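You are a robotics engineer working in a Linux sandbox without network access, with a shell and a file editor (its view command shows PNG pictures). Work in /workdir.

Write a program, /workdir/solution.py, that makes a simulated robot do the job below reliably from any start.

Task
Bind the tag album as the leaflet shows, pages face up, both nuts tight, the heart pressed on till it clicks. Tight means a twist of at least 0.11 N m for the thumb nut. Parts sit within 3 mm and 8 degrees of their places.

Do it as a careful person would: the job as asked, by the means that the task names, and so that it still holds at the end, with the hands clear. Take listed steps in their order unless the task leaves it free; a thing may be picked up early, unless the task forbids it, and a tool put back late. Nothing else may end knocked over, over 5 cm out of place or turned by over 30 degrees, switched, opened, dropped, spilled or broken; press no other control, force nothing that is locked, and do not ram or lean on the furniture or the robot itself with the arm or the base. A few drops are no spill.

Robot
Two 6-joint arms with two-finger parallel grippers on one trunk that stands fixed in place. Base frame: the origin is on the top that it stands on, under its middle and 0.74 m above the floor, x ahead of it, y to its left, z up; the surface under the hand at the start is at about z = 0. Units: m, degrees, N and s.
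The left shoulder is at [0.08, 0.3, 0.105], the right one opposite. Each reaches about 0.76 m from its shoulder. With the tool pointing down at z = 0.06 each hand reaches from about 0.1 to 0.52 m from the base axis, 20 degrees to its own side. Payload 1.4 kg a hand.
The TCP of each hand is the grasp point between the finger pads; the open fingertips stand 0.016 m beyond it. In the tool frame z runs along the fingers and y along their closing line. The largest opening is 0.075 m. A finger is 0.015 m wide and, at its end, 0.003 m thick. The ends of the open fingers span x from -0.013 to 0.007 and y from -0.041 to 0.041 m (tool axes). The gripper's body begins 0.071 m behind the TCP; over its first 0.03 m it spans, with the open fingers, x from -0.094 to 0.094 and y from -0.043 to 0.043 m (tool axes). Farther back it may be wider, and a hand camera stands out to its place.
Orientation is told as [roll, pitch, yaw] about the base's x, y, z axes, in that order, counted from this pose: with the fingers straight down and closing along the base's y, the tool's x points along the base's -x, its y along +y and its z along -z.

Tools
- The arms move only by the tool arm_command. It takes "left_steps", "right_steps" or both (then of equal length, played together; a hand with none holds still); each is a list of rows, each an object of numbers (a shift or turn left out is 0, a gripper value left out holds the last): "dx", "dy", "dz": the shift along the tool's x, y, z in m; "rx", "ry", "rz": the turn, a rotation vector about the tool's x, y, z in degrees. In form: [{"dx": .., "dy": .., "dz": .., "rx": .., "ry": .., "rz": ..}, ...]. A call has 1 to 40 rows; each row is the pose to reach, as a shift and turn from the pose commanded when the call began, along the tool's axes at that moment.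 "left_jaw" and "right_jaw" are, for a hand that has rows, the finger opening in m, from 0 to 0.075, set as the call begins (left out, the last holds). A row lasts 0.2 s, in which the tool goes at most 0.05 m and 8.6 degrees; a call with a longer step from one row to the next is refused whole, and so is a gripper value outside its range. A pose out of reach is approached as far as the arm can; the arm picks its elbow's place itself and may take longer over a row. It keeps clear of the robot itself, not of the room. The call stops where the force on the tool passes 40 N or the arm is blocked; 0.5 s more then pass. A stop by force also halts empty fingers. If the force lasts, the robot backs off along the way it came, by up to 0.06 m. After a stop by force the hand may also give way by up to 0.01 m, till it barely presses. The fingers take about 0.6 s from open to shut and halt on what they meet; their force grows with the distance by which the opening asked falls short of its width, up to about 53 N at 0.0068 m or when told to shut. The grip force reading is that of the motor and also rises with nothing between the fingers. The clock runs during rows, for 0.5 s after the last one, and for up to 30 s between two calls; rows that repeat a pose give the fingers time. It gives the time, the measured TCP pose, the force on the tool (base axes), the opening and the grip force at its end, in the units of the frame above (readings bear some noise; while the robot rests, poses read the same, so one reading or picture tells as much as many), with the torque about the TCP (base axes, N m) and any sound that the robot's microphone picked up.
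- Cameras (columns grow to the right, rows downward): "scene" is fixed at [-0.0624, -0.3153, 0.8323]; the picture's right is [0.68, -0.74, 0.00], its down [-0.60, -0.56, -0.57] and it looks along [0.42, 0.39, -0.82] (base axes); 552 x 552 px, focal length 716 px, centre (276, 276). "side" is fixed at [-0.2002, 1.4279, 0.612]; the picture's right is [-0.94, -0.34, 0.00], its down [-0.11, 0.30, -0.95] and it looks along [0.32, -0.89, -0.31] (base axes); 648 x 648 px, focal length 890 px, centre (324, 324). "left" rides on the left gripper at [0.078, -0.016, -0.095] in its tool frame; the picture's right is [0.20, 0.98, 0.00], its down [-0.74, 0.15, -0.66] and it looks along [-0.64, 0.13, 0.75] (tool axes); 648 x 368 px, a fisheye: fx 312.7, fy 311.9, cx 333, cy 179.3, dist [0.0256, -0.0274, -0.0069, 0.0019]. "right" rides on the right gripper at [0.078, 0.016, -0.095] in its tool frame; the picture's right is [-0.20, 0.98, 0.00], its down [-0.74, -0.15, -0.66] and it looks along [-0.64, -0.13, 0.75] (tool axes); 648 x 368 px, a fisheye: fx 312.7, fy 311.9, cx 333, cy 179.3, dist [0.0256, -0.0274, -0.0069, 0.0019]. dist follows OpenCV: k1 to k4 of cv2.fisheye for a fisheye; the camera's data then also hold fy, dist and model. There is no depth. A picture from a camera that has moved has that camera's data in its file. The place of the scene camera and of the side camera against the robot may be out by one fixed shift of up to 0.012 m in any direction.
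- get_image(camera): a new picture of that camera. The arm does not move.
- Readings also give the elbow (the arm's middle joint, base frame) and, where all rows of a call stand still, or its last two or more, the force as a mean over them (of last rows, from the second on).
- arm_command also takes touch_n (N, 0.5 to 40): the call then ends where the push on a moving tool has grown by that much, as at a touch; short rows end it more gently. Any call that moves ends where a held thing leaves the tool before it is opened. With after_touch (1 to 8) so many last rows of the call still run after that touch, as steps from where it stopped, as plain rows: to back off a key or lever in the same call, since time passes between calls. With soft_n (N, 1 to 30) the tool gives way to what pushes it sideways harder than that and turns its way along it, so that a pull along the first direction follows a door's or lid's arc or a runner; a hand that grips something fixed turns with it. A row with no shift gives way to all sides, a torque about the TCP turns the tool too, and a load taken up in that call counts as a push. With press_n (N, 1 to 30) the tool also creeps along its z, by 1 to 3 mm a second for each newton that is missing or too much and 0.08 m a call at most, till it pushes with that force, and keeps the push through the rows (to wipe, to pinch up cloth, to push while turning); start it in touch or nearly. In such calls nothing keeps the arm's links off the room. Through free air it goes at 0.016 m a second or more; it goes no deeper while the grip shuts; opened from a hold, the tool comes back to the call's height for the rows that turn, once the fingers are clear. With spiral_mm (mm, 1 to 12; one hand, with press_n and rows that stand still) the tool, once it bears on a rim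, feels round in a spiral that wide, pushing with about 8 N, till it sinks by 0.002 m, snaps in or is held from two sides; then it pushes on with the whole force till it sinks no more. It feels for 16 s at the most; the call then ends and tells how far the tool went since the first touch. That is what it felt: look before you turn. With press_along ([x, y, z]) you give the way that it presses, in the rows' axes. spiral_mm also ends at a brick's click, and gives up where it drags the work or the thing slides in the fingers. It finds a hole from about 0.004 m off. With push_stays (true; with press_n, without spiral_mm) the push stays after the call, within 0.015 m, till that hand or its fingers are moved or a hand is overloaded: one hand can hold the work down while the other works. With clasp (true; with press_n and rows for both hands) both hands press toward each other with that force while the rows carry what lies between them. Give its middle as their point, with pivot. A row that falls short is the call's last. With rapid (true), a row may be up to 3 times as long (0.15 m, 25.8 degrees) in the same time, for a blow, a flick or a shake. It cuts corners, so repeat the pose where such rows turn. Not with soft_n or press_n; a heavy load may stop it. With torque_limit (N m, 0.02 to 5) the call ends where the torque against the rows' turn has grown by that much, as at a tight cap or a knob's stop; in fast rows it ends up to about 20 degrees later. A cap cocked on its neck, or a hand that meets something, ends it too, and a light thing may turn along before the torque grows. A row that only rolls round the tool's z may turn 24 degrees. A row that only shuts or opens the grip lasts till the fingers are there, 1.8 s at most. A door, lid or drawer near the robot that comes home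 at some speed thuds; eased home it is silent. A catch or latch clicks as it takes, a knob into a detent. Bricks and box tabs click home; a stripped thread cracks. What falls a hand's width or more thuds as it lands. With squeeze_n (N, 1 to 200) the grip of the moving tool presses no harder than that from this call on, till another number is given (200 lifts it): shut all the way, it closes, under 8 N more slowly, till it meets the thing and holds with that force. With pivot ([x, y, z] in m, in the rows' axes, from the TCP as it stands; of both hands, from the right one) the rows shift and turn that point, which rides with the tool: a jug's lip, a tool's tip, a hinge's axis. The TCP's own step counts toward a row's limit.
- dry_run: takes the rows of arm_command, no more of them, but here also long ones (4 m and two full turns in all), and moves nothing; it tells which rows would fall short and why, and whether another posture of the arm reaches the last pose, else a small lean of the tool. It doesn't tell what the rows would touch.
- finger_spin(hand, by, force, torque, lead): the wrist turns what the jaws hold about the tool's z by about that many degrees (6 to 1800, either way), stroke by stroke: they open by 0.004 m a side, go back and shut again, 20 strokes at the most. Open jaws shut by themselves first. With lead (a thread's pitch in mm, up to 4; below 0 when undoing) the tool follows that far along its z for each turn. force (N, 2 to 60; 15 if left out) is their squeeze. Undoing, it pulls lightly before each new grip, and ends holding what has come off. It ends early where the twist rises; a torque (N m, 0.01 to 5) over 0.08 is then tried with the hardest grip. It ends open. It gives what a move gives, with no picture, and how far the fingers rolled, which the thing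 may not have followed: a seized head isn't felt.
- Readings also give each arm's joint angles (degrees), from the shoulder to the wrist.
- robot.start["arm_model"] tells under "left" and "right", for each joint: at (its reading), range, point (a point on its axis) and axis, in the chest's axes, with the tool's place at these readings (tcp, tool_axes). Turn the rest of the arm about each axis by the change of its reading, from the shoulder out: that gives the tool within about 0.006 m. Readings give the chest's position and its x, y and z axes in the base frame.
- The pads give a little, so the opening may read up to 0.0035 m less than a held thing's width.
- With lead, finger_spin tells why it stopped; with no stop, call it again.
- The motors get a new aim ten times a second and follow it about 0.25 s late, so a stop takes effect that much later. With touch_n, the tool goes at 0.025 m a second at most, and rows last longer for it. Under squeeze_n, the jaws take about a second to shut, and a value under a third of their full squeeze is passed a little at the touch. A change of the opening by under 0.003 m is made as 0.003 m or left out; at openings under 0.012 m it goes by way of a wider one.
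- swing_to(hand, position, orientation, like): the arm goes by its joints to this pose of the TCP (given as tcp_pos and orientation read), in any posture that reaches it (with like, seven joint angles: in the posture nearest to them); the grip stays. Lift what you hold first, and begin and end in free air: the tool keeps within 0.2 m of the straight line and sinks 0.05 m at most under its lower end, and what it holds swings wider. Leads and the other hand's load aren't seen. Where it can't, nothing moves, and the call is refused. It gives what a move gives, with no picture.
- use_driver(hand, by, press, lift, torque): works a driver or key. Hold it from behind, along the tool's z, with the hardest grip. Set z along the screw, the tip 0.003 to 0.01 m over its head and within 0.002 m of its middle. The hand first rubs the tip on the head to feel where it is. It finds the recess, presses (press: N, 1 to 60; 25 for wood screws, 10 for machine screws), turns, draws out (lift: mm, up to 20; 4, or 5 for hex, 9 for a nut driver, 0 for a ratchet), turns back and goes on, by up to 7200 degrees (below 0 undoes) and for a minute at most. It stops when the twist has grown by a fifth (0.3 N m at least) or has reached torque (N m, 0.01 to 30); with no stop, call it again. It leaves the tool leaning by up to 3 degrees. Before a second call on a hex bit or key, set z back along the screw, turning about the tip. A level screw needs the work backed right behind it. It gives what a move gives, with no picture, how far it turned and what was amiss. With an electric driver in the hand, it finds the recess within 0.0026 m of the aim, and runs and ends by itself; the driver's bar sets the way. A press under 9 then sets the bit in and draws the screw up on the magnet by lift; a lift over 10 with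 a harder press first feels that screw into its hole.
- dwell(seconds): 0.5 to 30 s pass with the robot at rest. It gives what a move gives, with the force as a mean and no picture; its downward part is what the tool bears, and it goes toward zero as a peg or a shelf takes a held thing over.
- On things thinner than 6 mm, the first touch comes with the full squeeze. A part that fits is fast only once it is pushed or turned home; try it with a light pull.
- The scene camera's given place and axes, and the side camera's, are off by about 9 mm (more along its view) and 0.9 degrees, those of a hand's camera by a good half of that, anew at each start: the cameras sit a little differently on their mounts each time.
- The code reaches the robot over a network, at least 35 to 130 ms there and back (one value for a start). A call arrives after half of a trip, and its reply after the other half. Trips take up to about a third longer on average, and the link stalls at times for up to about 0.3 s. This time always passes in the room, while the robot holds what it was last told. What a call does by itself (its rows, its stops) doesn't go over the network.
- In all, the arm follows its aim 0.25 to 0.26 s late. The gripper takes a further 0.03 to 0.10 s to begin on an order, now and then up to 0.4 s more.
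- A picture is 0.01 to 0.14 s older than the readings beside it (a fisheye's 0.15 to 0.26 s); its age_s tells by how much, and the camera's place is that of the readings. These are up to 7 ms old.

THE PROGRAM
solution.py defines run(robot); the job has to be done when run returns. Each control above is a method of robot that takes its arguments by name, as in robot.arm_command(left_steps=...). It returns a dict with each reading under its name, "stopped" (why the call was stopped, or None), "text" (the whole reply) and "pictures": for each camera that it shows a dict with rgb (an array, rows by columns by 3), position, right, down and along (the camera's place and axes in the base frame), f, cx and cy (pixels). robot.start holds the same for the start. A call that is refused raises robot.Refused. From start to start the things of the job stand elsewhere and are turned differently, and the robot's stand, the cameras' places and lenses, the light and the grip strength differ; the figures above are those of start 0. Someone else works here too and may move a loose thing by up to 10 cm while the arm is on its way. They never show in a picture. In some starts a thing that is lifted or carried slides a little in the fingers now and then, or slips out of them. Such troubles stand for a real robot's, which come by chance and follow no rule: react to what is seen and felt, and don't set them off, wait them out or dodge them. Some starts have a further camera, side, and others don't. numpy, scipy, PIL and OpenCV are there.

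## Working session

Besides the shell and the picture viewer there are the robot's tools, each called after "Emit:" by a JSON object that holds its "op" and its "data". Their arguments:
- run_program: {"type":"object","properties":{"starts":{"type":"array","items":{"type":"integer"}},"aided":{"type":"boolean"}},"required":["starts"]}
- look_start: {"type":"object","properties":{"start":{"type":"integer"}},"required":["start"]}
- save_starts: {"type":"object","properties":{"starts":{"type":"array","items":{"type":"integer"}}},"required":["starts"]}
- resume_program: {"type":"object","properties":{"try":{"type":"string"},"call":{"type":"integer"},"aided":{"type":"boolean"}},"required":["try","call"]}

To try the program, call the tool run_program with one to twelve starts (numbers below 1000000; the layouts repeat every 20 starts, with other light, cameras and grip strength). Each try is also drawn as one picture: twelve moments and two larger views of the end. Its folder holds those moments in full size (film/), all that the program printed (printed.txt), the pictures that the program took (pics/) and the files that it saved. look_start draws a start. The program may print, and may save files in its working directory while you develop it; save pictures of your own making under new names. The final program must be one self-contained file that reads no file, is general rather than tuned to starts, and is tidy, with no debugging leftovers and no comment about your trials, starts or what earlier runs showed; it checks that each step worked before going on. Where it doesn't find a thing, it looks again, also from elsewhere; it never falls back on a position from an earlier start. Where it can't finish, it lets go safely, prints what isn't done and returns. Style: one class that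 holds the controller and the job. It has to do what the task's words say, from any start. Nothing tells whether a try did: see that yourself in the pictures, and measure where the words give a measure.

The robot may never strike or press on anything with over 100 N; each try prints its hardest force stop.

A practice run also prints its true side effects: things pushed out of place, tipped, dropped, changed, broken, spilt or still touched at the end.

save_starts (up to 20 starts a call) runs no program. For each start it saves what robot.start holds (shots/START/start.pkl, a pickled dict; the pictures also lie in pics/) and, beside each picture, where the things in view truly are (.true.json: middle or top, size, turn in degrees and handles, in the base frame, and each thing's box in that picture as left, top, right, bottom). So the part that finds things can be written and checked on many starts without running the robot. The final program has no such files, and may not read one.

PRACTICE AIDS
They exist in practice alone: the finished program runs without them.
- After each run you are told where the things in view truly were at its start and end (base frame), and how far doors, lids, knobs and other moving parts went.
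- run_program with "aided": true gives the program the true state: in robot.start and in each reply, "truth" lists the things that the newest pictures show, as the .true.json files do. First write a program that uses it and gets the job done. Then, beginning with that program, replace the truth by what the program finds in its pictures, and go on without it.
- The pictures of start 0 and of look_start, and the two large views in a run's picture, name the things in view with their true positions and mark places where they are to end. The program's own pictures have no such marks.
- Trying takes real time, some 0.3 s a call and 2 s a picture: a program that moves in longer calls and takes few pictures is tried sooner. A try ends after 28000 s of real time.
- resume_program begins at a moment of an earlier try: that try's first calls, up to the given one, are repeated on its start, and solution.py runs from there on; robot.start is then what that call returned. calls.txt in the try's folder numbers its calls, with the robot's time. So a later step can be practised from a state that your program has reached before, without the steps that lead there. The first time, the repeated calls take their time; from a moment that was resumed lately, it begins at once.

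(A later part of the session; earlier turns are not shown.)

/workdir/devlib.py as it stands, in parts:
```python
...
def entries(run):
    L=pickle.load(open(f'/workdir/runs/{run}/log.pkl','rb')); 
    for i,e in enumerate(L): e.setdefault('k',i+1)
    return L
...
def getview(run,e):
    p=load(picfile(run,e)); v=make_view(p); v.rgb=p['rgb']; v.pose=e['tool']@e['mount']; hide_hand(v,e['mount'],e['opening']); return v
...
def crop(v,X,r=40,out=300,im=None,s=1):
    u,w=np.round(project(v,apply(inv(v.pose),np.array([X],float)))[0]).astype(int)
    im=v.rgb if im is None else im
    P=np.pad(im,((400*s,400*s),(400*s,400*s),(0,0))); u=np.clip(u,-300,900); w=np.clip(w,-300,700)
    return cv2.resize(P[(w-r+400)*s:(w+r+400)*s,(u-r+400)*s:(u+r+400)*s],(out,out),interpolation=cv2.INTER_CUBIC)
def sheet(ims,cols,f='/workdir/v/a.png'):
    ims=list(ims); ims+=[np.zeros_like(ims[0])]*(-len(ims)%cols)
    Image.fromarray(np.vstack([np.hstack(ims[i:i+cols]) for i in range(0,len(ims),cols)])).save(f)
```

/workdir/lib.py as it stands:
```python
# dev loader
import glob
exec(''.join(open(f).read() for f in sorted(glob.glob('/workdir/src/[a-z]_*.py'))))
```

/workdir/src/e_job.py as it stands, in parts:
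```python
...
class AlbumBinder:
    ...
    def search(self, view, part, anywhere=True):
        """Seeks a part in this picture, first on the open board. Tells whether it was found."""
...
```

```bash
cd /workdir; sed -n 520,1021p src/e_job.py; cat src/f_run.py
```

```text
            return 0
        share -= .02 * np.clip(-np.percentile(room, 8), 0, 4) + .04 * (tilt(part.pose @ inv(part.rests[0])) > 12)
        return share * .8 ** sum(norm(gap(pose, part.pose)[:3]) < 3 for pose in part.missed)

    def search(self, view, part, anywhere=True):
        """Seeks a part in this picture, first on the open board. Tells whether it was found."""
        height, verdict, poses = self.terrain(part), 0, part.likely
        ways = [(self.known(part, self.board), False), (self.known(part), True), ([], False)]
        for others, by_edges in ways if anywhere else ways[:1]:
            if verdict < .85:
                poses = poses + [part.pose] * (part.pose is not None) + self.guesses(view, part, others, by_edges, height)
                verdict, poses = self.choose(part, poses, lambda: self.likelihood(view, part, height)), []
        part.glimpsed = not verdict or norm(gap(view.pose, part.pose)[:3]) > 165
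        return verdict > 0

    def survey(self, parts, anywhere=True):
        """Looks over the board, from one place after another, till all these parts are found."""
        for places in (((40, 90), (20, -40)), ((-70, 170), (110, 0), (-90, -20), (90, 210))):
            for arm, (x, y) in product(self.arms, places):
                missing = [part for part in parts if part.pose is None]
                if missing or len(arm.sightings) < 2:
                    self.scan(arm, (x, y * arm.side), missing, anywhere)

    def seek(self, part):
        """Finds a lost part, first around the hand that was at work, and makes sure of it from near by."""
        for arm in self.arms:
            if part.pose is None and not arm.parked:
                self.scan(arm, self.tool(arm)[:2, 3], [part])
        self.survey([part])
        found = part.pose
        if found is None:
            raise Setback(f'the {part.name} is nowhere to be seen')
        for arm in sorted(self.arms, key=lambda arm: -arm.side * (self.origin @ found)[1, 3]):
            part.pose = found
            if self.scan(arm, found[:2, 3], [part]) and norm(gap(found, part.pose)[:2]) < 40:
                part.glimpsed = False
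                return
        part.missed = [*part.missed, found]
        raise Setback(f'the {part.name} is not where it was seen')

    # ---- planning

    def terrain(self, part, margin=1):
        """A function that tells how high the things, other than this part, stand around given points."""
        area = overhead(0, 0, 400, 660, 1)
        drawing = draw(area, self.known(part))
        heights = cv2.dilate(drawing.heights[drawing.faces], np.ones((2 * margin + 1,) * 2))

        def height(points):
            leaflet = (points[:, 0] - 160) * 1.4
            beside = np.where(abs(points[:, 1]) > 305, 95, -11)
            kit = pick(heights, project(area, apply(inv(area.pose), points)), -11)
            return np.max([kit, leaflet, beside], 0)
        return height

    def free_stands(self, part):
        """Those of its stands where nothing else is in the part's way, the nearest first."""
        height, patch = self.terrain(part), footprint(part, 11)
        free = [stand for stand in part.stands
                if height(apply(stand, patch)).max() < (stand @ inv(part.rests[0]))[2, 3] + .5]
        return sorted(free, key=lambda stand: norm(gap(stand, part.pose)[:2]))

    def reaches(self, arm, tool, room):
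        """Whether the arm has this much leeway at a pose and just above it."""
        try:
            read = self.as_read(arm, tool)
        except Setback:
            return False
        return all(leeway(arm.chain, raised(read, up)) > room for up in (25, 0))

    def keeps_clear(self, arm, tool, opening):
        """Whether the way to a pose, and a little around it, keeps the robot clear of itself."""
        self.clear_for(arm)
        read, margin = self.as_read(arm, tool), 6 + max(0, opening - arm.opening) / 2
        try:
            poses = self.route(arm, read)[1:]
        except Setback:
            return False
        around = [frame(-6) @ read, read @ frame(y=margin), read @ frame(y=-margin)]
        poses += around + [raised(pose, 30) for pose in around]
        return 'every row is in reach' in self.robot.dry_run(**self.rows(arm, poses))['text']

    def sweep(self, arm, seat):
        """The longest run of headings, clockwise, through which the arm can roll the tool over a nut's seat."""
        def tool(yaw):
            return seat @ frame(z=24, yaw=yaw) @ DOWN

        outward = apply(self.origin, seat[:3, 3]) - arm.chain.points[0]
        middle = np.degrees(np.arctan2(outward[1], outward[0])) - heading(self.origin)
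        runs = groupby(middle - 7.5 * np.arange(-15, 16), lambda yaw: self.reaches(arm, tool(yaw), 2))
        run = max((list(yaws) for reached, yaws in runs if reached), key=len, default=[])
        while run and not all(self.keeps_clear(arm, tool(yaw), 36) for yaw in (run[0], run[len(run) // 2], run[-1])):
            run = run[2:-2]
        return np.array(run)

    def way(self, part, start, ends, choice, arms, openings=None, height=None):
        """An arm, a grip, an opening and one of the ends with which the part can be carried from the start.

        A grip that has been tried twice gives way to the others.
        """
        height, tried = height or self.terrain(part), set()
        for opening in openings or np.add(part.width, OPEN_BY):
            free = free_grips(part, start, choice, opening, height)[:80]
            free.sort(key=lambda entry: sum(np.allclose(entry[1], used, atol=.1) for used in part.used) // 2)
            for room, (number, grip), arm in product((12, 4), free, arms):
                if (arm.name, number) in tried or not self.reaches(arm, start @ grip, room):
                    continue
                end = next((end for end in ends if self.reaches(arm, end @ grip, room)), None)
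                if end is not None:
                    if all(self.keeps_clear(arm, place @ grip, opening) for place in (start, end)):
                        return Record(arm=arm, grip=grip, opening=opening, end=end)
                    tried.add((arm.name, number))
        return None

    # ---- handling

    def take(self, part, way, rise=22):
        """Looks at the part once more, grips it and lifts it."""
        if way is None:
            raise Setback(f'the {part.name} is out of reach')
        arm, grip, part.used = way.arm, way.grip, [*part.used, way.grip]
        self.travel(arm, self.as_read(arm, raised(part.pose @ grip, 25)), way.opening)
        for _ in range(5):
            view = self.look(arm)
            if not self.see(view, part):
                part.missed = [*part.missed, part.pose]
                self.search(view, part)
                raise Setback(f'the {part.name} is not where it was seen')
            miss = untwist(inv(self.tool(arm)) @ part.pose @ grip)
            if norm(miss[:2]) < 1.2 and abs(miss[2]) < .7:
                break
            self.move(arm, part.pose @ grip, .8)
        rest = rest_of(part)
        if part.setbacks and part.rests[1:] and not (self.search(view, part) and rest_of(part) is rest):
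            raise Setback(f'the {part.name} lies otherwise than it seemed')
        self.command(arm, [arm.aim] * 6, 0, squeeze_n=SQUEEZE)
        tool = self.tool(arm)
        if not -6 < arm.opening - part.width < 2:
            part.glimpsed = True
            self.command(arm, [arm.aim] * 4, way.opening)
            raise Setback(f'the fingers have not closed on the {part.name}')
        middle = apply(inv(tool) @ part.pose, apply(grip, [0, 0, TIP - 3]))
        arm.held, arm.source, arm.engaged = part, part.pose, None if rise else part.pose
        arm.grip = inv(part.pose) @ tool @ frame(y=middle[1])  # the fingers have centred it
        if rise:
            self.move(arm, raised(tool, rise))
        self.look(arm)

    def let_go(self, arm):
        """Opens the fingers a little and lifts them clear."""
        part, arm.held = arm.held, None
        self.command(arm, [arm.aim] * 4, part.width + 12)
        self.move(arm, raised(self.tool(arm), 35), .5, 12)

    def check(self, arm, part, place):
        """Sees how a part lies that should be at this place."""
        part.pose = place
        view = self.look(arm, part)
        if not (self.choose(part, [place, *part.likely], lambda: self.refit(view, part, GUIDED, (6, 4, 3, 2, 2))) > .65
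                or self.choose(part, [place], lambda: self.refit(view, part, GUIDED, FAR) or self.follow(view, part))
                or self.search(view, part)):
            raise Setback(f'the {part.name} is not where it was put')

    def release(self, arm):
        """Lets go of a part on its posts or in its slot, and checks on it."""
        part = arm.held
        self.let_go(arm)
        self.check(arm, part, arm.engaged)

    def lay_by(self, arm, stand):
        """Puts the held part down on a stand."""
        lowest = apply(stand @ arm.grip, hand_points(arm.held.width + 12))[:, 2].min()
        down = raised(stand @ arm.grip, max(.5, 1 - lowest))
        self.carry(arm, raised(down, 15))
        self.command(arm, self.approach(arm, down, 4) + [self.as_read(arm, down)] * 2, touch_n=6)
        arm.held.pose = stand
        self.let_go(arm)

    def shove(self, part, distance=40):
        """Pushes a part that cannot be gripped, with the shut fingers, toward where there is room."""
        height, foot, choices = self.terrain(part), apply(part.pose, footprint(part, -1)), []
        for yaw in heading(part.pose) + np.arange(0, 360, 90):
            course = frame(*part.pose[:2, 3], 0, yaw)
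            shifts = np.linspace(0, distance, 11)[:, None] * course[:3, 0]
            ahead = [(height(foot + shift) - foot[:, 2]).max() for shift in shifts]
            clutter = np.mean(height(apply(part.pose, footprint(part, 10)) + shifts[-1]) != 0)
            edge = apply(inv(course), foot)
            behind = course @ frame(*edge[edge[:, 0] < edge[:, 0].min() + 2].mean(0) - [8, 0, 0])
            if max(ahead) < max(0, ahead[0]) + 2.5:
                choices.append((clutter, behind, shifts))
        for _, behind, shifts in sorted(choices, key=lambda choice: choice[0]):
            way = self.way(part, behind, [behind @ frame(distance)], grips((90, -90), 0, either_way(12, 24)), self.arms,
                           [0], lambda points: np.max([height(points + shift) for shift in shifts], 0))
            if way:
                arm = way.arm
                self.travel(arm, self.as_read(arm, raised(behind @ way.grip, 30)), 0)
                self.look(arm)
                self.move(arm, behind @ way.grip)
                self.command(arm, self.approach(arm, way.end @ way.grip, 6), touch_n=12)
                self.move(arm, raised(frame(*-shifts[1]) @ self.tool(arm), 30), .5)
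                return

    def tip_back(self, part):
        """Lays a part that has fallen over on a stand, turned back by nearly a quarter if there is room for that."""
        rest, plan = rest_of(part), plan_of(part)
        stands = [stand @ inv(part.rests[0]) for stand in self.free_stands(part)]
        depth = 2 if rest is part.rests[1] else 5
        spins = range(0, 360, 30) if rest is part.rests[1] and len(part.headings) == 1 else [0]
        for turn, leans in ((2 * TIP_OVER, [TIP_OVER]), (0, either_way(13, 26))):
            ends = [stand @ laid(part.shape, frame(pitch=-turn) @ rest) for stand in stands]
            choice = [inv(rest) @ grip @ frame(yaw=yaw) for yaw in (0, 180) for grip in grips([0], depth, leans)]
            for spin in spins:
                part.pose = plan @ frame(yaw=spin) @ rest
                way = self.way(part, part.pose, ends, choice, self.arms)
                if way:
                    self.take(part, way)
                    self.lay_by(way.arm, way.end)
                    return
        self.shove(part)

    def fetch(self, part, ends, arms):
        """Takes the part, right side up, with a grip that suits one of the ends, by way of a stand if need be."""
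        for _ in range(4):
            if rest_of(part) is not part.rests[0]:
                self.tip_back(part)
                part.pose = None
                self.seek(part)
        way = self.way(part, part.pose, ends, part.grips, arms)
        if way is None:
            suitable = (s for s in self.free_stands(part) if self.way(part, s, ends, part.grips, arms))
            for stand in islice(suitable, 20):
                detour = self.way(part, part.pose, [stand], part.spare, self.arms)
                if detour:
                    self.take(part, detour)
                    self.lay_by(detour.arm, stand)
                    way = self.way(part, part.pose, ends, part.grips, arms)
                    break
            else:
                part.missed, part.glimpsed = [*part.missed, part.pose], True
                self.shove(part)
        self.take(part, way)
        return way.arm, way.end

    def bring(self, arm, goal):
        """Carries the held part to a little above the goal, and looks."""
        self.carry(arm, raised(goal, 10) @ arm.grip)
        return self.look(arm)

    def align(self, arm, goal, within=.6):
        """Brings the held part to the goal, in free air."""
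        for attempt in range(8):
            self.move(arm, goal @ arm.grip)
            self.look(arm)
            beside, above = misfit(arm.held, goal)
            if beside < within + .06 * attempt and abs(above) < 1.3:
                return
        raise Setback(f'the {arm.held.name} does not come to rest over its place')

    def insert(self, arm, hover, drop, enough):
        """Aligns the held part in the air and lowers it. Where it lands on a rim, it is tried a little aside."""
        drift = np.zeros(2)
        for offset in 1.5 * DIPS[:8]:
            aim = frame(*offset) @ hover
            self.align(arm, aim)
            self.guide(arm, frame(*-drift, -drop) @ aim)
            if misfit(arm.held, hover)[1] < -enough:
                return
            drift = .8 * drift + .5 * gap(aim, arm.held.pose)[:2]
            self.move(arm, raised(self.tool(arm), 6), .5)
        raise Setback(f'the {arm.held.name} does not go into its place')

    def thread(self, arm, goal):
        """Dips the held part past the posts' ledge. Where it catches, it is lifted and dipped a little aside."""
        over, under = (raised(goal, LEDGE + rise - goal[2, 3]) for rise in (2.5, -5.5))
        drift = np.zeros(2)
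        for number, offset in enumerate(DIPS):
            if hangs(arm.held) < LEDGE - 1.2:
                return
            if number:
                self.guide(arm, frame(*offset - drift) @ over)
            self.guide(arm, frame(*offset - drift) @ under)
            drift = .8 * drift + .5 * (gap(goal, arm.held.pose)[:2] - offset)
        raise Setback(f'the {arm.held.name} catches on the posts')

    def lower(self, arm, goal, floor):
        """Slides the held part down the posts, till it lies or the fingertips are down to the floor."""
        for _ in range(3):
            tips = apply(goal @ arm.grip, hand_points(arm.held.width))[:, 2].min()
            low = raised(goal, max(0, floor - tips))
            if abs(misfit(arm.held, low)[1]) > 2.2:
                self.guide(arm, low, 4)

    def press(self, part, goal, height):
        """Presses with the shut fingers on the top, at this height, of a part that is almost home."""
        way = self.way(part, goal, [goal], grips(either_way(45, 90), height, (0, -12, -24)), self.arms, [0])
        if way is None:
            raise Setback(f'the {part.name} is out of reach')
        arm, touch = way.arm, way.grip
        over = raised(goal @ touch, max(0, misfit(part, goal)[1]) + 2)
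        self.travel(arm, self.as_read(arm, raised(over, 15)), 0)
        self.look(arm, part)
        self.move(arm, over)
        self.push(arm)
        self.move(arm, raised(goal @ touch, 38), .5)
        self.command(arm, [arm.aim] * 3, 45)
        self.check(arm, part, goal)

    def start_thread(self, arm, tip):
        """Sets the held nut on a post's tip. Once the thread has taken it, lifting it would lift the album."""
        self.bring(arm, raised(tip, 10))
        self.align(arm, raised(tip, 10), .7)
        arm.engaged = tip
        for _ in range(3):
            self.guide(arm, raised(tip, -1.5))
            beside, above = misfit(arm.held, tip)
            if beside < 1.6 and above < 2:
                break

    def roll(self, arm, seat, headings, heights):
        """Rows that roll the tool over a nut's seat, each ahead by what the joints' friction holds back."""
        reads = [self.as_read(arm, seat @ frame(z=z, yaw=yaw) @ DOWN) for yaw, z in zip(headings, heights)]
        joints = np.array([posture(arm, read) for read in reads])
        ahead = JOINT_LAG * np.tanh(np.gradient(np.degrees(joints), axis=0) / .15)
        return [nudge(read, forward(arm.chain, at)[1] @ step) for read, at, step in zip(reads, joints, ahead)]

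    def straddle(self, arm, nut, seat, yaw):
        """Brings the open fingers round a nut on its post, with their tips above the cover's label."""
        for attempt in range(6):
            view, before = self.look(arm, nut), nut.pose
            nut.pose = seat @ frame(z=(inv(seat) @ before)[2, 3])
            if self.refit(view, nut, THREADED, (8, 5, 3, 2, 2), .5):
                nut.started |= misfit(nut, seat)[1] < 4.5
            elif not nut.started:
                nut.pose = None
                raise Setback('the thumb nut has come off its post')
            tool = seat @ frame(z=TIP + max(nut.pose[2, 3] - seat[2, 3] + 4, COVER_LABEL + 1.8), yaw=yaw) @ DOWN
            miss = gap(self.tool(arm), tool)
            if norm(miss[:2]) < 1.3 + .1 * attempt and abs(miss[2]) < 1.1 + .1 * attempt:
                return
            self.move(arm, tool, .8)
        raise Setback('the fingers do not come to rest round the thumb nut')

    def stroke(self, arm, nut, seat, headings, length=40):
        """Turns the gripped nut, so many rows at a time, till it holds; lets go and rolls back.

        Gives the twists with which it has held, beyond that of a free nut.
        """
        height, twists = self.tool(arm)[2, 3] - seat[2, 3], []
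        rows = self.roll(arm, seat, headings, height - np.linspace(.3, 1, len(headings)))
        for done in range(length, len(rows) + length, length):
            reply = self.command(arm, rows[done - length:done])
            reading, free = reply[arm.name + '_wrist_torque'][2], np.median(arm.free_twists)
            if reading > free + .09:
                twists.append(reading - free)
            else:
                arm.free_twists.append(reading)
            if reply['stopped'] or len(twists) == 3:
                break
        arm.held = None
        self.command(arm, [arm.aim] * 3, nut.width + 14)
        if reply['stopped']:
            raise Setback(f"the {arm.name} arm was stopped: {reply['stopped']}")
        back = headings[:done][::-1]
        self.settle(arm, self.roll(arm, seat, back, height + 3 * np.sin(np.linspace(.1, np.pi, len(back))) ** .3), .8)
        return twists

    # ---- the steps

    def stack(self, part, level):
        """Puts a strip or a sheet on the posts, with its foot at this height."""
        is_strip = part.width < 20
        places = [frame(POSTS[0, 0], 0, level, yaw) for yaw in (0, 180)] if is_strip else [frame(z=level)]
        ends = [self.posts.pose @ place for place in places]
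        goal, lying = min(ends, key=lambda end: misfit(part, end)[0]), min(level + 4, LEDGE - 1)
        if misfit(part, goal)[0] > 3 or hangs(part) > POST_TOP - 3:
            arm, goal = self.fetch(part, ends, self.arms)
            caught = [raised(goal, LEDGE - level - abs(roll) * .7) @ frame(roll=roll) for roll in (0, 7, -7)]
            part.likely = [goal, raised(goal, POST_TOP - level), *caught]
            hover = raised(goal, POST_TOP + 2.5 - level)
            self.bring(arm, hover)
            self.insert(arm, hover, 7.2, 4.5)
        elif hangs(part) > lying:
            way = self.way(part, part.pose, [goal], part.grips, self.arms)
            self.take(part, way, 0)
            arm = way.arm
        else:
            arm = None
        if arm:
            arm.engaged = goal
            self.thread(arm, goal)
            self.lower(arm, goal, level + 6 if is_strip else level - 3)
            self.release(arm)
        if misfit(part, goal)[0] > 2.5 or hangs(part) > lying:
            raise Setback(f'the {part.name} does not lie flat on the stack')
        part.pose = goal if is_strip else frame(*part.pose[:2, 3], level, heading(part.pose))

    def fasten(self, nut, post):
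        """Sets a nut on a post and screws it down till it is tight."""
        seat = frame(*apply(self.posts.pose, post)[:2], STACK_TOP)
        sweeps = {arm.name: self.sweep(arm, seat) for arm in self.arms}
        arms = sorted(self.arms, key=lambda arm: -len(sweeps[arm.name]))
        arms = [arm for arm in arms if len(sweeps[arm.name]) > max(6, .6 * len(sweeps[arms[0].name]))]
        if not arms:
            raise Setback('the post is out of reach')
        if nut.started or misfit(nut, seat)[0] < 4:
            arm, headings = arms[0], sweeps[arms[0].name]
            self.clear_for(arm)
            self.travel(arm, self.as_read(arm, nut.pose @ frame(z=45, yaw=headings[0]) @ DOWN), nut.width + 14)
        else:
            arm, _ = self.fetch(nut, [seat @ frame(yaw=yaw) for yaw in (0, 90, -90, 180)], arms)
            headings = sweeps[arm.name]
            arm.grip = frame(yaw=headings[0] - heading(arm.grip @ DOWN)) @ arm.grip  # the nut is round
            nut.likely = [raised(seat, POST_TOP - 1 - STACK_TOP)]
            self.start_thread(arm, nut.likely[0])
            self.stroke(arm, nut, seat, headings)
        for _ in range(500 // len(headings)):
            self.straddle(arm, nut, seat, headings[0])
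            near, tries = misfit(nut, seat)[1] < 3.4, len(nut.twists) // 3
            if near and tries and np.mean(sorted(nut.twists)[-3:]) >= np.interp(tries, (2, 5), TIGHT):
                self.move(arm, raised(self.tool(arm), 35), .5, 12)
                return
            self.command(arm, [arm.aim] * 6, 0, squeeze_n=45 + 6 * tries if near else SQUEEZE)
            twists = self.stroke(arm, nut, seat, headings, 3 if near else 40)
            nut.twists = nut.twists + twists if near else []
        raise Setback('the thumb nut does not come tight')

    def pin(self, heart):
        """Sets the heart's peg into the cover's slot and presses it on."""
        slot = frame(*SLOT, SHEET + COVER_LABEL)
        goal = self.cover.pose @ slot
        beside, above = misfit(heart, goal)
        if beside > 4 or not self.clicked and (beside > 3 or above > PEG - 1.5):
            arm, _ = self.fetch(heart, [goal], self.arms)
            self.refit(self.bring(arm, raised(goal, PEG + 6)), self.cover, sigma(1, .3, .3, 1), (4, 3, 2))
            goal, self.clicked = self.cover.pose @ slot, False
            heart.likely = [goal, raised(goal, 3)]
            self.insert(arm, raised(goal, PEG + 3), 8, 4.6)
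            arm.engaged = goal
            self.command(arm, [arm.aim] * 3, 0, squeeze_n=55)
            self.push(arm)
            self.release(arm)
        if not self.clicked:
            self.press(heart, goal, HEART_HEIGHT)
        if not self.clicked or misfit(heart, goal)[0] > 4:
            raise Setback('the heart has not clicked home')

    def recover(self):
        """Frees the hands and lifts them. A part that is on its posts or in its slot is let go there."""
        for arm in self.arms:
            part = arm.held
            if part and arm.opening < part.width - 6:
                arm.held = part.pose = None
            elif part and arm.engaged is not None:
                self.release(arm)
            elif part:
                stands = [s for s in self.free_stands(part) if self.reaches(arm, s @ arm.grip, 3)]
                self.lay_by(arm, (stands + [arm.source])[0])
            if arm.read[2, 3] < TRAVEL_HEIGHT - 30:
                self.travel(arm, self.over(arm, arm.aim))

    def persist(self, step, part, *details):
        """Tries a step till it has worked."""
        for attempt in range(TRIES):
            try:
                if attempt:
                    self.recover()
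                if part.pose is None or part.glimpsed:
                    self.seek(part)
                return step(part, *details)
            except (Setback, self.robot.Refused) as setback:
                part.setbacks += 1
                print(f'Setback: {setback}.')
        raise Setback(f'the {part.name} could not be put in its place')

    def withdraw(self):
        """Lets go of whatever is held and takes both hands aside."""
        for _ in range(TRIES):
            try:
                self.recover()
                for arm in self.arms:
                    self.park(arm)
                return
            except (Setback, self.robot.Refused) as setback:
                print(f'Setback: {setback}.')

    def run(self):
        steps = []
        for number, (strip, sheet) in enumerate(zip(self.strips, self.sheets)):
            level = SHEET + number * (STRIP + SHEET)
            steps += [(self.stack, strip, level), (self.stack, sheet, level + STRIP)]
        steps += [(self.fasten, nut, post) for nut, post in zip(self.nuts, POSTS)] + [(self.pin, self.heart)]
        try:
            self.find_board()
            self.survey([*self.nuts, self.heart], False)
            while steps:
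                self.persist(*steps[0])
                del steps[0]
        except (Setback, self.robot.Refused) as setback:
            print(f'Stopping: {setback}.')
        self.withdraw()
        print('Not in place: ' + ', '.join(step[1].name for step in steps) + '.' if steps else 'The album is bound.')



def run(robot):
    AlbumBinder(robot).run()
```

```bash
cd /workdir; cat w7.py; echo ----; cat ex14.py; echo ----; cat st2.sh; echo ----; cat dbg.py; echo ----; cat ex10.py; echo ---; cat ex13.py; echo ---; cat ed.py; echo ---; cat ts.py; echo ---; cat evs.py
```

```text
from devlib import *
import re
FL=frame(z=12,pitch=180)
def both(run,e,xy,h):
    v=getview(run,e); b=things(e); t=b.things[h]; out=[]
    if run=='044_start21' and e['n']>268: b.heart.pose=frame(34,92,0,108)@HEART_REST; b.refit(v,b.heart,b.heart.spread)
    for R in (np.eye(4),FL):
        t.pose=frame(*xy)@R
        sh,(a,),(vis,)=fit(v,b.known(),[t],t.pose,sigma(3,.02,.02,.01),(10,6,3,2,2)); out+=[a,a/max(vis,1e-9)]
    return '%s %d d%.0f up %.0f %.2f | flip %.0f %.2f'%(run[4:],e['n'],norm(v.pose[:3,3]-[*xy,6]),*out)
run='044_start21'; E={e['n']:e for e in entries(run)}
for n in (279,281,283,306,308,348,350,270,272,288,295): print('F',both(run,E[n],(55.6,111.5),13))
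for d in sorted(glob.glob('runs/044*')):
    run=d[5:]; E={e['n']:e for e in entries(run)}
    m=re.search(r'search (\d+) thumb nut \(.*\nTAKE (\d+) thumb',open(d+'/debug.txt').read())
    n=int(m[2])
    for k in (int(m[1]),n+2,n+4):
        if k in E and E[k]['held'] is None: print('U',both(run,E[k],E[n+2]['poses'][13][:2,3],13))
----
VERBOSE=False
class Forced(Dev):
    def way(self,part,start,ends,choice,arms,*a):
        if part is self.cover and start[0,3]>50 and ends[0][2,3]>20: return None
        return super().way(part,start,ends,choice,arms,*a)
Dev=Forced
def main(b):
    restore2(b)
    b.persist(b.stack,b.cover,28.)
    b.withdraw()
----
#!/bin/bash
# st2.sh RUN CALL ex.py : debug build with the state at a look of an earlier run inlined
cd /workdir; python - $1 $2 > /tmp/state_inline.py <<'P'
import sys,pickle
run,n=sys.argv[1],int(sys.argv[2])
S=pickle.load(open(f'runs/{run}/state.pkl','rb')); L=[e for e in pickle.load(open(f'runs/{run}/log.pkl','rb')) if e['n']<=n]
e=L[-1]
for t,p in zip(S['things'],e['poses']): t.pose=p
print('STATE=%r'%pickle.dumps(S)); print('LOOKS=%r'%pickle.dumps([{k:x[k] for k in('arm','tool','read','joints','held','grip','ok')} for x in L]))
P
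cat rs.py rs2.py > /tmp/rs_all.py; ./mk.sh /tmp/state_inline.py /tmp/rs_all.py $3
----

# ======== development only
import pickle as _pk, time as _tm, traceback as _tb
np.set_printoptions(precision=2,suppress=True,linewidth=200)
def overlay(rgb,view,things,s=2):
    im=cv2.resize(rgb,None,fx=s,fy=s,interpolation=cv2.INTER_CUBIC)
    d=draw(view,things,things); P=d.edges[:,:3]; seen=inv(view.pose); px=project(view,apply(seen,P)); n,l=normals(view,apply(seen,P),d.edges[:,3:6]@seen[:3,:3].T)
    a,b=pick(d.faces,px-1.6*n,1),pick(d.faces,px+1.6*n,1); ok=((a==d.edges[:,6])!=(b==d.edges[:,6]))&(a!=1)&(b!=1)
    for u,v in (px[ok]+.5)*s-.5: cv2.circle(im,(int(u*16),int(v*16)),12,(0,255,0),-1,cv2.LINE_AA,4)
    return im
LOG=[]
import builtins as _bi
_dbg=open('debug.txt','w')
def print(*a):
    _bi.print(*a,file=_dbg,flush=True)
    s=str(a[0]) if a else ''
    if s.startswith(('Setback','Stopping','Not in','The album','Traceback','SHOVE','DROP','PRESS','cpu')):
        print.n+=1
        if print.n<8 or not s.startswith(('Setback','SHOVE')): _bi.print(*[x[:110] if isinstance(x,str) and not s.startswith('Trace') else x for x in a])
print.n=0
CALLS=[]
class Spy:
    def __init__(s,r): s.r=r; s.start=r.start; s.Refused=r.Refused; s.n=0; s.pic=None; s.truth=None; s.k=-1; s.t=0
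    def __getattr__(s,k):
        f=getattr(s.r,k)
        def g(**kw):
            s.n+=1; o=f(**kw); s.t=o.get('t',s.t); s.last=o; CALLS.append((s.n,k,kw,{a:b for a,b in o.items() if a not in('pictures',)}))
            if k=='get_image': s.k+=1; s.truth=o.get('truth'); s.pic=list(o['pictures'].values())[0]
            elif k!='dry_run' and (o.get('stopped') or k!='arm_command' or 'sound' in o['text'].lower() or 'heard' in o['text'].lower()):
                print('   [%d %s]'%(s.n,k),o.get('stopped'),'|',' / '.join(l for l in o['text'].split('\n') if not l.startswith(('left_','right_','chest','t:')))[:400])
            return o
        return g
_Setback=Setback
class Setback(_Setback):
    def __init__(s,m): super().__init__(m+' [%d]'%len(CALLS))
class Dev(AlbumBinder):
    def look(self,arm,unsure=None):
        pred=self.tool(arm); ok=False
        try:
            v=super().look(arm,unsure); ok=True; return v
        finally:
            now=self.tool(arm); e=gap(pred,now)
            LOG.append(dict(n=self.robot.n,k=self.robot.k,arm=arm.name,ok=ok,tool=now,pred=pred,mount=arm.mount,read=arm.read,joints=arm.joints,opening=arm.opening,origin=self.origin,
                poses=[t.pose for t in self.things],held=None if not arm.held else [t is arm.held for t in self.things].index(True),grip=arm.grip))
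            if VERBOSE: print('  look',self.robot.n,arm.name,ok,'tcp',now[:3,3],'err',e[:3],np.degrees(e[3:]))
    def refit(self,view,part,spread,reaches=(10,6,3,2,2),*a,**k):
        if not VERBOSE:
            r=super().refit(view,part,spread,reaches,*a,**k)
            if r and LOG and LOG[-1]['k']==self.robot.k: LOG[-1]['poses']=[t.pose for t in self.things]
            return r
        shift,(agree,),(visible,)=fit(view,self.known(),[part],part.pose,spread,reaches); share=agree/max(visible,1e-9); before=part.pose
        r=super().refit(view,part,spread,reaches,*a,**k)
        if VERBOSE and (r or len(reaches)!=5): print('    refit %s share %.2f vis %.0f'%(getattr(part,'name','posts'),share,visible),(shift@before)[:3,3],Rotation.from_matrix((shift@before)[:3,:3]).as_euler('ZYX',degrees=True),self.versus(part) if r else '')
        if LOG and LOG[-1]['k']==self.robot.k: LOG[-1]['poses']=[t.pose for t in self.things]
        return r
    def take(self,part,way,*a):
        if way is None: return super().take(part,way,*a)
        arm,grip=way.arm,way.grip; eu=lambda g:Rotation.from_matrix((g@DOWN)[:3,:3]).as_euler('ZYX',degrees=True).round()
        print('TAKE',self.robot.n,part.name,arm.name,way.opening,grip[:3,3].round(1),eu(grip),a)
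        super().take(part,way,*a)
        d=untwist(inv(grip)@arm.grip)
        if norm(d[:3])>2 or norm(d[3:])>.05: print('  held: opening %.1f grip'%arm.opening,arm.grip[:3,3].round(1),eu(arm.grip))
    def stroke(self,arm,nut,seat,headings,*a):
        z=nut.pose[2,3]; r=super().stroke(arm,nut,seat,headings,*a)
        if r: print('  stroke',self.robot.n,arm.name,len(headings),'z %.1f free %.2f'%(z,np.median(arm.free_twists)),np.array(r))
        return r
    def press(self,part,*a):
        print('PRESS',self.robot.n,part.name,misfit(part,a[0])); super().press(part,*a); print('  after',misfit(part,a[0]))
    def lay_by(self,arm,stand):
        print('LAYBY',self.robot.n,arm.held.name,stand[:3,3],heading(stand)); super().lay_by(arm,stand)
    def persist(self,step,part,*d):
        print('== %s call %d t %.0f'%(part.name,self.robot.n,self.robot.t)); super().persist(step,part,*d)
    def search(self,view,part,*a):
        r=super().search(view,part,*a); print('  search',self.robot.n,part.name,(part.pose[:3,3],round(heading(part.pose)),round(tilt(plan_of(part))),'rest',[r is rest_of(part) for r in part.rests].index(True)) if r else None)
        if LOG: LOG[-1]['poses']=[t.pose for t in self.things]
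        return r
    def shove(self,part):
        print('SHOVE',self.robot.n,part.name); super().shove(part); print('  after',self.robot.n)
    def thread(self,arm,goal):
        n=self.robot.n; super().thread(arm,goal); d=(self.robot.n-n+2)//4
        if d>1: print('  dips',d)
    def versus(self,part):
        T=self.robot.truth
        if not T or not hasattr(part,'name'): return ''
        B=[t for t in self.robot.start['truth'] if 'board' in t['name']]
        if not B: return ''
        mid={'spine strip':2,'front cover':4.5,'thumb nut':6,'heart':2}.get(part.name,3.25)
        c=apply(part.pose,[0,0,mid])+np.r_[np.array(B[0]['centre'][:2])*1000,11]
        d=min((c-np.array(t['centre'])*1000 for t in T),key=norm)
        return 'vs %s'%d if norm(d)<8 else ''
VERBOSE=True
def run(robot):
    b=Dev(Spy(robot))
    try: main(b)
    except Exception: print(_tb.format_exc())
    finally: _pk.dump(LOG,open('log.pkl','wb')); _pk.dump(CALLS,open('calls.pkl','wb')); _pk.dump({k:v for k,v in b.__dict__.items() if k!='robot'},open('state.pkl','wb')); print('cpu',_tm.process_time(),'t',b.robot.t)
----
VERBOSE=False
def main(b):
    b.run()
---
VERBOSE=False
import random as _rd
class Dropper(Dev):
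    """practice: drop each part once on its way"""
    done=[]; armed=False
    def bring(self,arm,goal):
        if not any(p is arm.held for p in self.done): self.done.append(arm.held); self.armed=True
        return super().bring(arm,goal)
    def settle(self,arm,rows,*a,**k):
        if self.armed:
            self.armed=False; part=arm.held
            k=int(len(rows)*_rd.uniform(.25,1.0))
            if not self.command(arm,rows[:k])['stopped']:
                self.command(arm,(rows[k:k+2] or rows[-1:]),part.width+5); self.command(arm,[arm.aim]*3,0)
            print('DROP',self.robot.n,part.name,k,len(rows),self.tool(arm)[:3,3])
            raise Setback('dropped on purpose')
        return super().settle(arm,rows,*a,**k)
Dev=Dropper
def main(b):
    _rd.seed(int(abs(b.arms[0].read[0,3]*100)))
    b.run()
---
def sub(a,b,f='/workdir/src/e_job.py'):
    s=open(f).read(); assert s.count(a)==1,(s.count(a),a); open(f,'w').write(s.replace(a,b))
def method(name,text,f='/workdir/src/e_job.py'):
    import re
    s=open(f).read(); m=re.search(r'^    def %s\(.*?(?=^    def |^    # ----|^    @static|^\S|\Z)'%name,s,re.S|re.M); assert m,name
    open(f,'w').write(s[:m.start()]+(text.strip('\n')+'\n\n' if text.strip() else '')+s[m.end():])
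def func(name,text,f):
    import re
    s=open(f).read(); m=re.search(r'^def %s\(.*?(?=^def |^# ---|^class |^[A-Z_]+ = |\Z)'%name,s,re.S|re.M); assert m,name
    open(f,'w').write(s[:m.start()]+(text.strip('\n')+'\n\n\n' if text.strip() else '')+s[m.end():])
---
# ts.py RUN part_index n n ...: offline search
from devlib import *
import sys,time,pickle
run=sys.argv[1]; h=int(sys.argv[2]); E={e['n']:e for e in entries(run)}
for n in map(int,sys.argv[3:]):
    e=E[n]; v=getview(run,e); b=things(e); t=b.things[h]; t.pose=None; t0=time.time()
    r=b.search(v,t); P=t.pose
    print(n,r,None if P is None else (P[:3,3].round(1),Rotation.from_matrix((P@inv(rest_of(t)))[:3,:3]).as_euler('ZYX',degrees=True).round(1),round(b.see(v,t),2)),'%.1fs'%(time.time()-t0))
---
# evs.py [word]: offline search over the test set
from devlib import *
import sys,time,collections
from multiprocessing import Pool
cv2.setNumThreads(1)
S=[s for s in pickle.load(open('set.pkl','rb')) if (len(sys.argv)<2 or s['word'] in sys.argv[1:]) and not (s['run']=='037_start9' and s['n']>345)]
def one(s):
    e={e['n']:e for e in entries(s['run'])}[s['n']]
    try: v=getview(s['run'],e)
    except Exception: return None
    b=things(e); t=b.things[s['h']]; t.pose=None; t0=time.process_time()
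    r=b.search(v,t); dt=time.process_time()-t0
    if s['truth'] is None: return ('none-ok' if not r else 'phantom?',dt,t.pose)
    c=s['truth'][0]
    if r: return ('ok' if norm((apply(t.pose,[0,0,3])-c)[:2])<5 and abs(apply(t.pose,[0,0,3])[2]-c[2])<7 else 'WRONG',dt,t.pose)
    px=project(v,apply(inv(v.pose),np.array([c])))
    return ('hidden' if pick(v.hidden,px,True)[0] else 'MISS',dt,None)
with Pool(2) as p: R=p.map(one,S,1)
cnt=collections.Counter()
for s,r in zip(S,R):
    if r is None: continue
    cnt[s['word'],r[0]]+=1
    tt=None if s['truth'] is None else min(s['truth'][1]['tilt'],180-s['truth'][1]['tilt'])
    if r[0] in('WRONG','MISS','phantom?'): print(s['run'],s['n'],s['h'],r[0],None if s['truth'] is None else (s['truth'][0].round(),s['truth'][1].get('tilt')),'' if r[2] is None else (r[2][:3,3].round(),round(heading(r[2])),round(tilt(r[2]))))
print(sorted(cnt.items())); print('cpu mean %.1f max %.1f'%(np.mean([r[1] for r in R if r]),max(r[1] for r in R if r)))
```

```bash
cd /workdir; cat show2.py; echo ---; cat raw.py; echo ---; cat al.py; echo ---; cat devlib.py | head -80; ls runs | tail -30; nproc
```

```text
# show2.py RUN thing_index n n ... : close-ups (raw and overlay) around one thing or the tool
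from devlib import *
import sys
run=sys.argv[1]; ti=int(sys.argv[2]); ns=list(map(int,sys.argv[3:])); E={e['n']:e for e in entries(run)}; o=[]
for n in [n for n in ns if n in E]:
    e=E[n]; v=getview(run,e); b=things(e); t=b.things[ti]
    X=apply(t.pose,[0,0,5]) if t.pose is not None else apply(e['tool'],[0,0,14])
    for im,s in ((None,1),(overlay(v.rgb,v,b.known(),3),3)):
        c=crop(v,X,62,372,im,s).copy(); cv2.putText(c,str(n),(5,20),0,.7,(255,0,0),2); o.append(c)
sheet(o,4)
---
# raw.py RUN n n ...: raw pictures of looks
from devlib import *
import sys
run=sys.argv[1]; E={e['n']:e for e in entries(run)}; o=[]
for n in [n for n in map(int,sys.argv[2:]) if n in E]:
    c=getview(run,E[n]).rgb.copy(); cv2.putText(c,str(n),(5,20),0,.7,(255,0,0),2); o.append(c)
sheet(o,2)
---
# al.py RUN from to : looks with tool and held pose
from devlib import *
import sys,pickle
run=sys.argv[1]; a,z=int(sys.argv[2]),int(sys.argv[3])
C={n:(k,kw,o) for n,k,kw,o in pickle.load(open(f'runs/{run}/calls.pkl','rb'))}
eul=lambda P:Rotation.from_matrix(P[:3,:3]).as_euler('ZYX',degrees=True).round(1)
for e in entries(run):
    if a<=e['n']<=z:
        h=e['held']; o=C[e['n']][2]; p=C[e['n']-1]
        st=p[1].get(e['arm']+'_steps',[{}])[-1]
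        print(e['n'],e['arm'][0],'ok' if e['ok'] else 'FAIL','cmd',np.array([st.get(k,0)*1000 for k in('dx','dy','dz')]).round(1),'tool',e['tool'][:3,3].round(1),'d',(e['tool']-e['pred'])[:3,3].round(1),'op %.1f'%e['opening'],
          '' if h is None or e['poses'][h] is None else 'held %d %s %s'%(h,e['poses'][h][:3,3].round(1),eul(e['poses'][h])),
          [(t['centre'],t['tilt']) for t in (o.get('truth') or []) if len(sys.argv)>4 and any(w in t['name'] for w in sys.argv[4:]) and t['centre'][2]>.025])
---
from lib import *
import pickle,json,glob
from PIL import Image
from tk import load
np.set_printoptions(precision=2,suppress=True,linewidth=200)
exec(open('/workdir/dbg.py').read().split('LOG=[]')[0])
class FakeRobot:
    def __init__(s): s.start=pickle.load(open('/workdir/shots/0/start.pkl','rb'))
def binder(): return AlbumBinder(FakeRobot())
def entries(run):
    L=pickle.load(open(f'/workdir/runs/{run}/log.pkl','rb')); 
    for i,e in enumerate(L): e.setdefault('k',i+1)
    return L
def picfile(run,e):
    return sorted([f for f in glob.glob(f"/workdir/runs/{run}/pics/*.png") if '/000_' not in f],key=lambda f:int(f.split('/')[-1].split('_')[0]))[e['k']]
def getview(run,e):
    p=load(picfile(run,e)); v=make_view(p); v.rgb=p['rgb']; v.pose=e['tool']@e['mount']; hide_hand(v,e['mount'],e['opening']); return v
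def things(e):
    b=binder()
    for t,p in zip(b.things,e['poses']): t.pose=p
    return b
def crop(v,X,r=40,out=300,im=None,s=1):
    u,w=np.round(project(v,apply(inv(v.pose),np.array([X],float)))[0]).astype(int)
    im=v.rgb if im is None else im
    P=np.pad(im,((400*s,400*s),(400*s,400*s),(0,0))); u=np.clip(u,-300,900); w=np.clip(w,-300,700)
    return cv2.resize(P[(w-r+400)*s:(w+r+400)*s,(u-r+400)*s:(u+r+400)*s],(out,out),interpolation=cv2.INTER_CUBIC)
def sheet(ims,cols,f='/workdir/v/a.png'):
    ims=list(ims); ims+=[np.zeros_like(ims[0])]*(-len(ims)%cols)
    Image.fromarray(np.vstack([np.hstack(ims[i:i+cols]) for i in range(0,len(ims),cols)])).save(f)
039_start11
039_start12
040_start20
040_start23
040_start25
040_start26
040_start28
040_start29
041_start25
041_start26
041_start30
041_start31
041_start32
041_start33
041_start34
041_start36
042_start34
043_start34
044_start21
044_start22
044_start24
044_start27
044_start35
044_start37
044_start38
044_start39
044_start46
044_start51
044_start53
044_start54
2
```

```bash
cd /workdir; python w7.py 2>&1 | tail -50; grep -n "" runs/044_start21/debug.txt | sed -n 20,70p
```

```text
F start21 279 d147 up 11 0.96 | flip 22 0.91
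F start21 281 d126 up 7 0.66 | flip 23 0.84
F start21 283 d124 up 4 0.33 | flip 20 0.80
F start21 306 d146 up 12 0.88 | flip 22 0.93
F start21 308 d125 up 7 0.42 | flip 24 0.82
F start21 348 d146 up 10 0.88 | flip 30 0.93
F start21 350 d125 up 8 0.66 | flip 26 0.82
F start21 270 d220 up 21 0.97 | flip 17 0.97
F start21 272 d226 up 16 0.84 | flip 17 0.98
F start21 288 d231 up 19 0.77 | flip 18 0.94
F start21 295 d162 up 12 0.88 | flip 27 0.91
U start21 250 d227 up 21 0.85 | flip 15 0.71
U start21 257 d145 up 13 0.79 | flip 14 0.88
U start21 259 d123 up 12 0.74 | flip 16 0.75
U start22 249 d227 up 15 0.80 | flip 14 0.81
U start22 256 d145 up 17 0.87 | flip 14 0.82
U start22 258 d125 up 11 0.77 | flip 15 0.79
U start24 328 d236 up 18 0.86 | flip 15 0.82
U start24 335 d155 up 15 0.90 | flip 14 0.86
U start24 337 d133 up 11 0.68 | flip 11 0.68
U start27 285 d326 up 15 0.95 | flip 12 0.90
U start27 298 d156 up 21 0.93 | flip 12 0.52
U start27 300 d139 up 21 0.93 | flip 15 0.60
Traceback (most recent call last):
  File "/workdir/w7.py", line 18, in <module>
    if k in E and E[k]['held'] is None: print('U',both(run,E[k],E[n+2]['poses'][13][:2,3],13))
                                                                ~^^^^^
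KeyError: 395
20:== spine strip call 195 t 462
21:TAKE 197 spine strip left 32 [-0.   5.7 18.3] [-90. -24.  -0.] ()
22:== front cover call 217 t 515
23:TAKE 220 front cover left 72 [-0.  25.7 15.8] [-90. -24.  -0.] ()
24:  dips 2
25:== thumb nut call 248 t 581
26:  search 250 thumb nut (array([110.99, 100.05,   0.  ]), 0, 0)
27:TAKE 255 thumb nut left 36 [-0.  0. 20.] [-120.    0.    0.] ()
28:   [267 arm_command] stopped in row 12 (left hand): the held thing left the tool; the commanded pose is now the measured one | left joints allow a turn about the tool's z of: [40.0, -200.0] / stopped in row 12 (left hand): the held thing left the tool; the commanded pose is now the measured one
29:Setback: the left arm was stopped: stopped in row 12 (left hand): the held thing left the tool; the commanded pose is now the measured one [267].
30:  search 270 thumb nut (array([ 55.54, 111.43,   0.  ]), 0, 0)
31:  search 272 thumb nut (array([ 55.53, 111.49,   0.  ]), 0, 0)
32:TAKE 277 thumb nut left 36 [ 0. -0. 20.] [30.  0.  0.] ()
33:  search 283 thumb nut None
34:Setback: the thumb nut is not where it was seen [283].
35:  search 286 thumb nut (array([ 44.7 , 110.96,  18.57]), 0, 0)
36:  search 288 thumb nut (array([ 43.77, 110.94,  18.48]), 0, 1)
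37:TAKE 293 thumb nut left 36 [ 0. -0. 20.] [-120.    0.    0.] ()
38:  search 295 thumb nut None
39:Setback: the thumb nut is not where it was seen [295].
40:  search 297 thumb nut (array([ 55.47, 111.48,   0.  ]), 0, 0)
41:  search 299 thumb nut (array([ 55.13, 111.7 ,   0.  ]), 0, 0)
42:TAKE 304 thumb nut left 36 [ 0. -0. 20.] [30.  0.  0.] ()
43:  search 308 thumb nut None
44:Setback: the thumb nut is not where it was seen [308].
45:  search 311 thumb nut (array([ 55.38, 111.28,   0.  ]), 0, 0)
46:  search 313 thumb nut None
47:  search 316 thumb nut None
48:Setback: the thumb nut is not where it was seen [316].
49:  search 318 thumb nut None
50:  search 321 thumb nut (array([ 43.51, 109.35,  18.45]), 0, 1)
51:  search 323 thumb nut (array([ 43.87, 110.79,  18.32]), 0, 1)
52:TAKE 328 thumb nut left 36 [-0.  0. 20.] [-90.   0.   0.] ()
53:  search 330 thumb nut (array([ 55.27, 112.13,  -0.  ]), 0, 0)
54:Setback: the thumb nut is not where it was seen [330].
55:  search 332 thumb nut (array([ 45.04, 111.11,  18.55]), 0, 0)
56:TAKE 337 thumb nut left 36 [-0.  0. 20.] [-90.   0.   0.] ()
57:  search 339 thumb nut (array([ 55.34, 112.74,  -0.  ]), 0, 0)
58:Setback: the thumb nut is not where it was seen [339].
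59:  search 341 thumb nut (array([ 55.24, 111.47,  -0.  ]), 0, 0)
60:TAKE 346 thumb nut left 36 [ 0. -0. 20.] [60.  0.  0.] ()
61:  search 350 thumb nut None
62:Setback: the thumb nut is not where it was seen [350].
63:  search 353 thumb nut (array([ 55.1 , 111.28,  -0.  ]), 0, 0)
64:  search 355 thumb nut (array([ 44.56, 111.07,  18.56]), 0, 0)
65:TAKE 360 thumb nut left 36 [-0.  0. 20.] [-60.   0.   0.] ()
66:  search 362 thumb nut (array([ 55.19, 112.12,   0.  ]), 0, 0)
67:Setback: the thumb nut is not where it was seen [362].
68:  search 364 thumb nut (array([ 55.27, 111.48,  -0.  ]), 0, 0)
69:TAKE 369 thumb nut left 36 [ 0. -0. 20.] [60.  0.  0.] ()
70:  search 373 thumb nut None
```

```bash
cd /workdir; cat > w8.py <<'E'
from devlib import *
import re
o=[]
run='044_start21'; E={e['n']:e for e in entries(run)}
for n in (279,281,283,306,308,348,350,270): 
    v=getview(run,E[n]); c=crop(v,[55.6,111.5,8],36,250).copy(); cv2.putText(c,'F%d'%n,(5,20),0,.6,(255,0,0),2); o.append(c)
for d in sorted(glob.glob('runs/044*')):
    run=d[5:]; E={e['n']:e for e in entries(run)}
    m=re.search(r'search (\d+) thumb nut \(.*\nTAKE (\d+) thumb',open(d+'/debug.txt').read())
    n=int(m[2]); k=n+4
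    if k in E and E[k]['held'] is None:
        v=getview(run,E[k]); c=crop(v,[*E[n+2]['poses'][13][:2,3],8],36,250).copy(); cv2.putText(c,run[9:],(5,20),0,.6,(255,0,0),2); o.append(c)
sheet(o,5)
E
python w8.py
```

```text
(no output)
```

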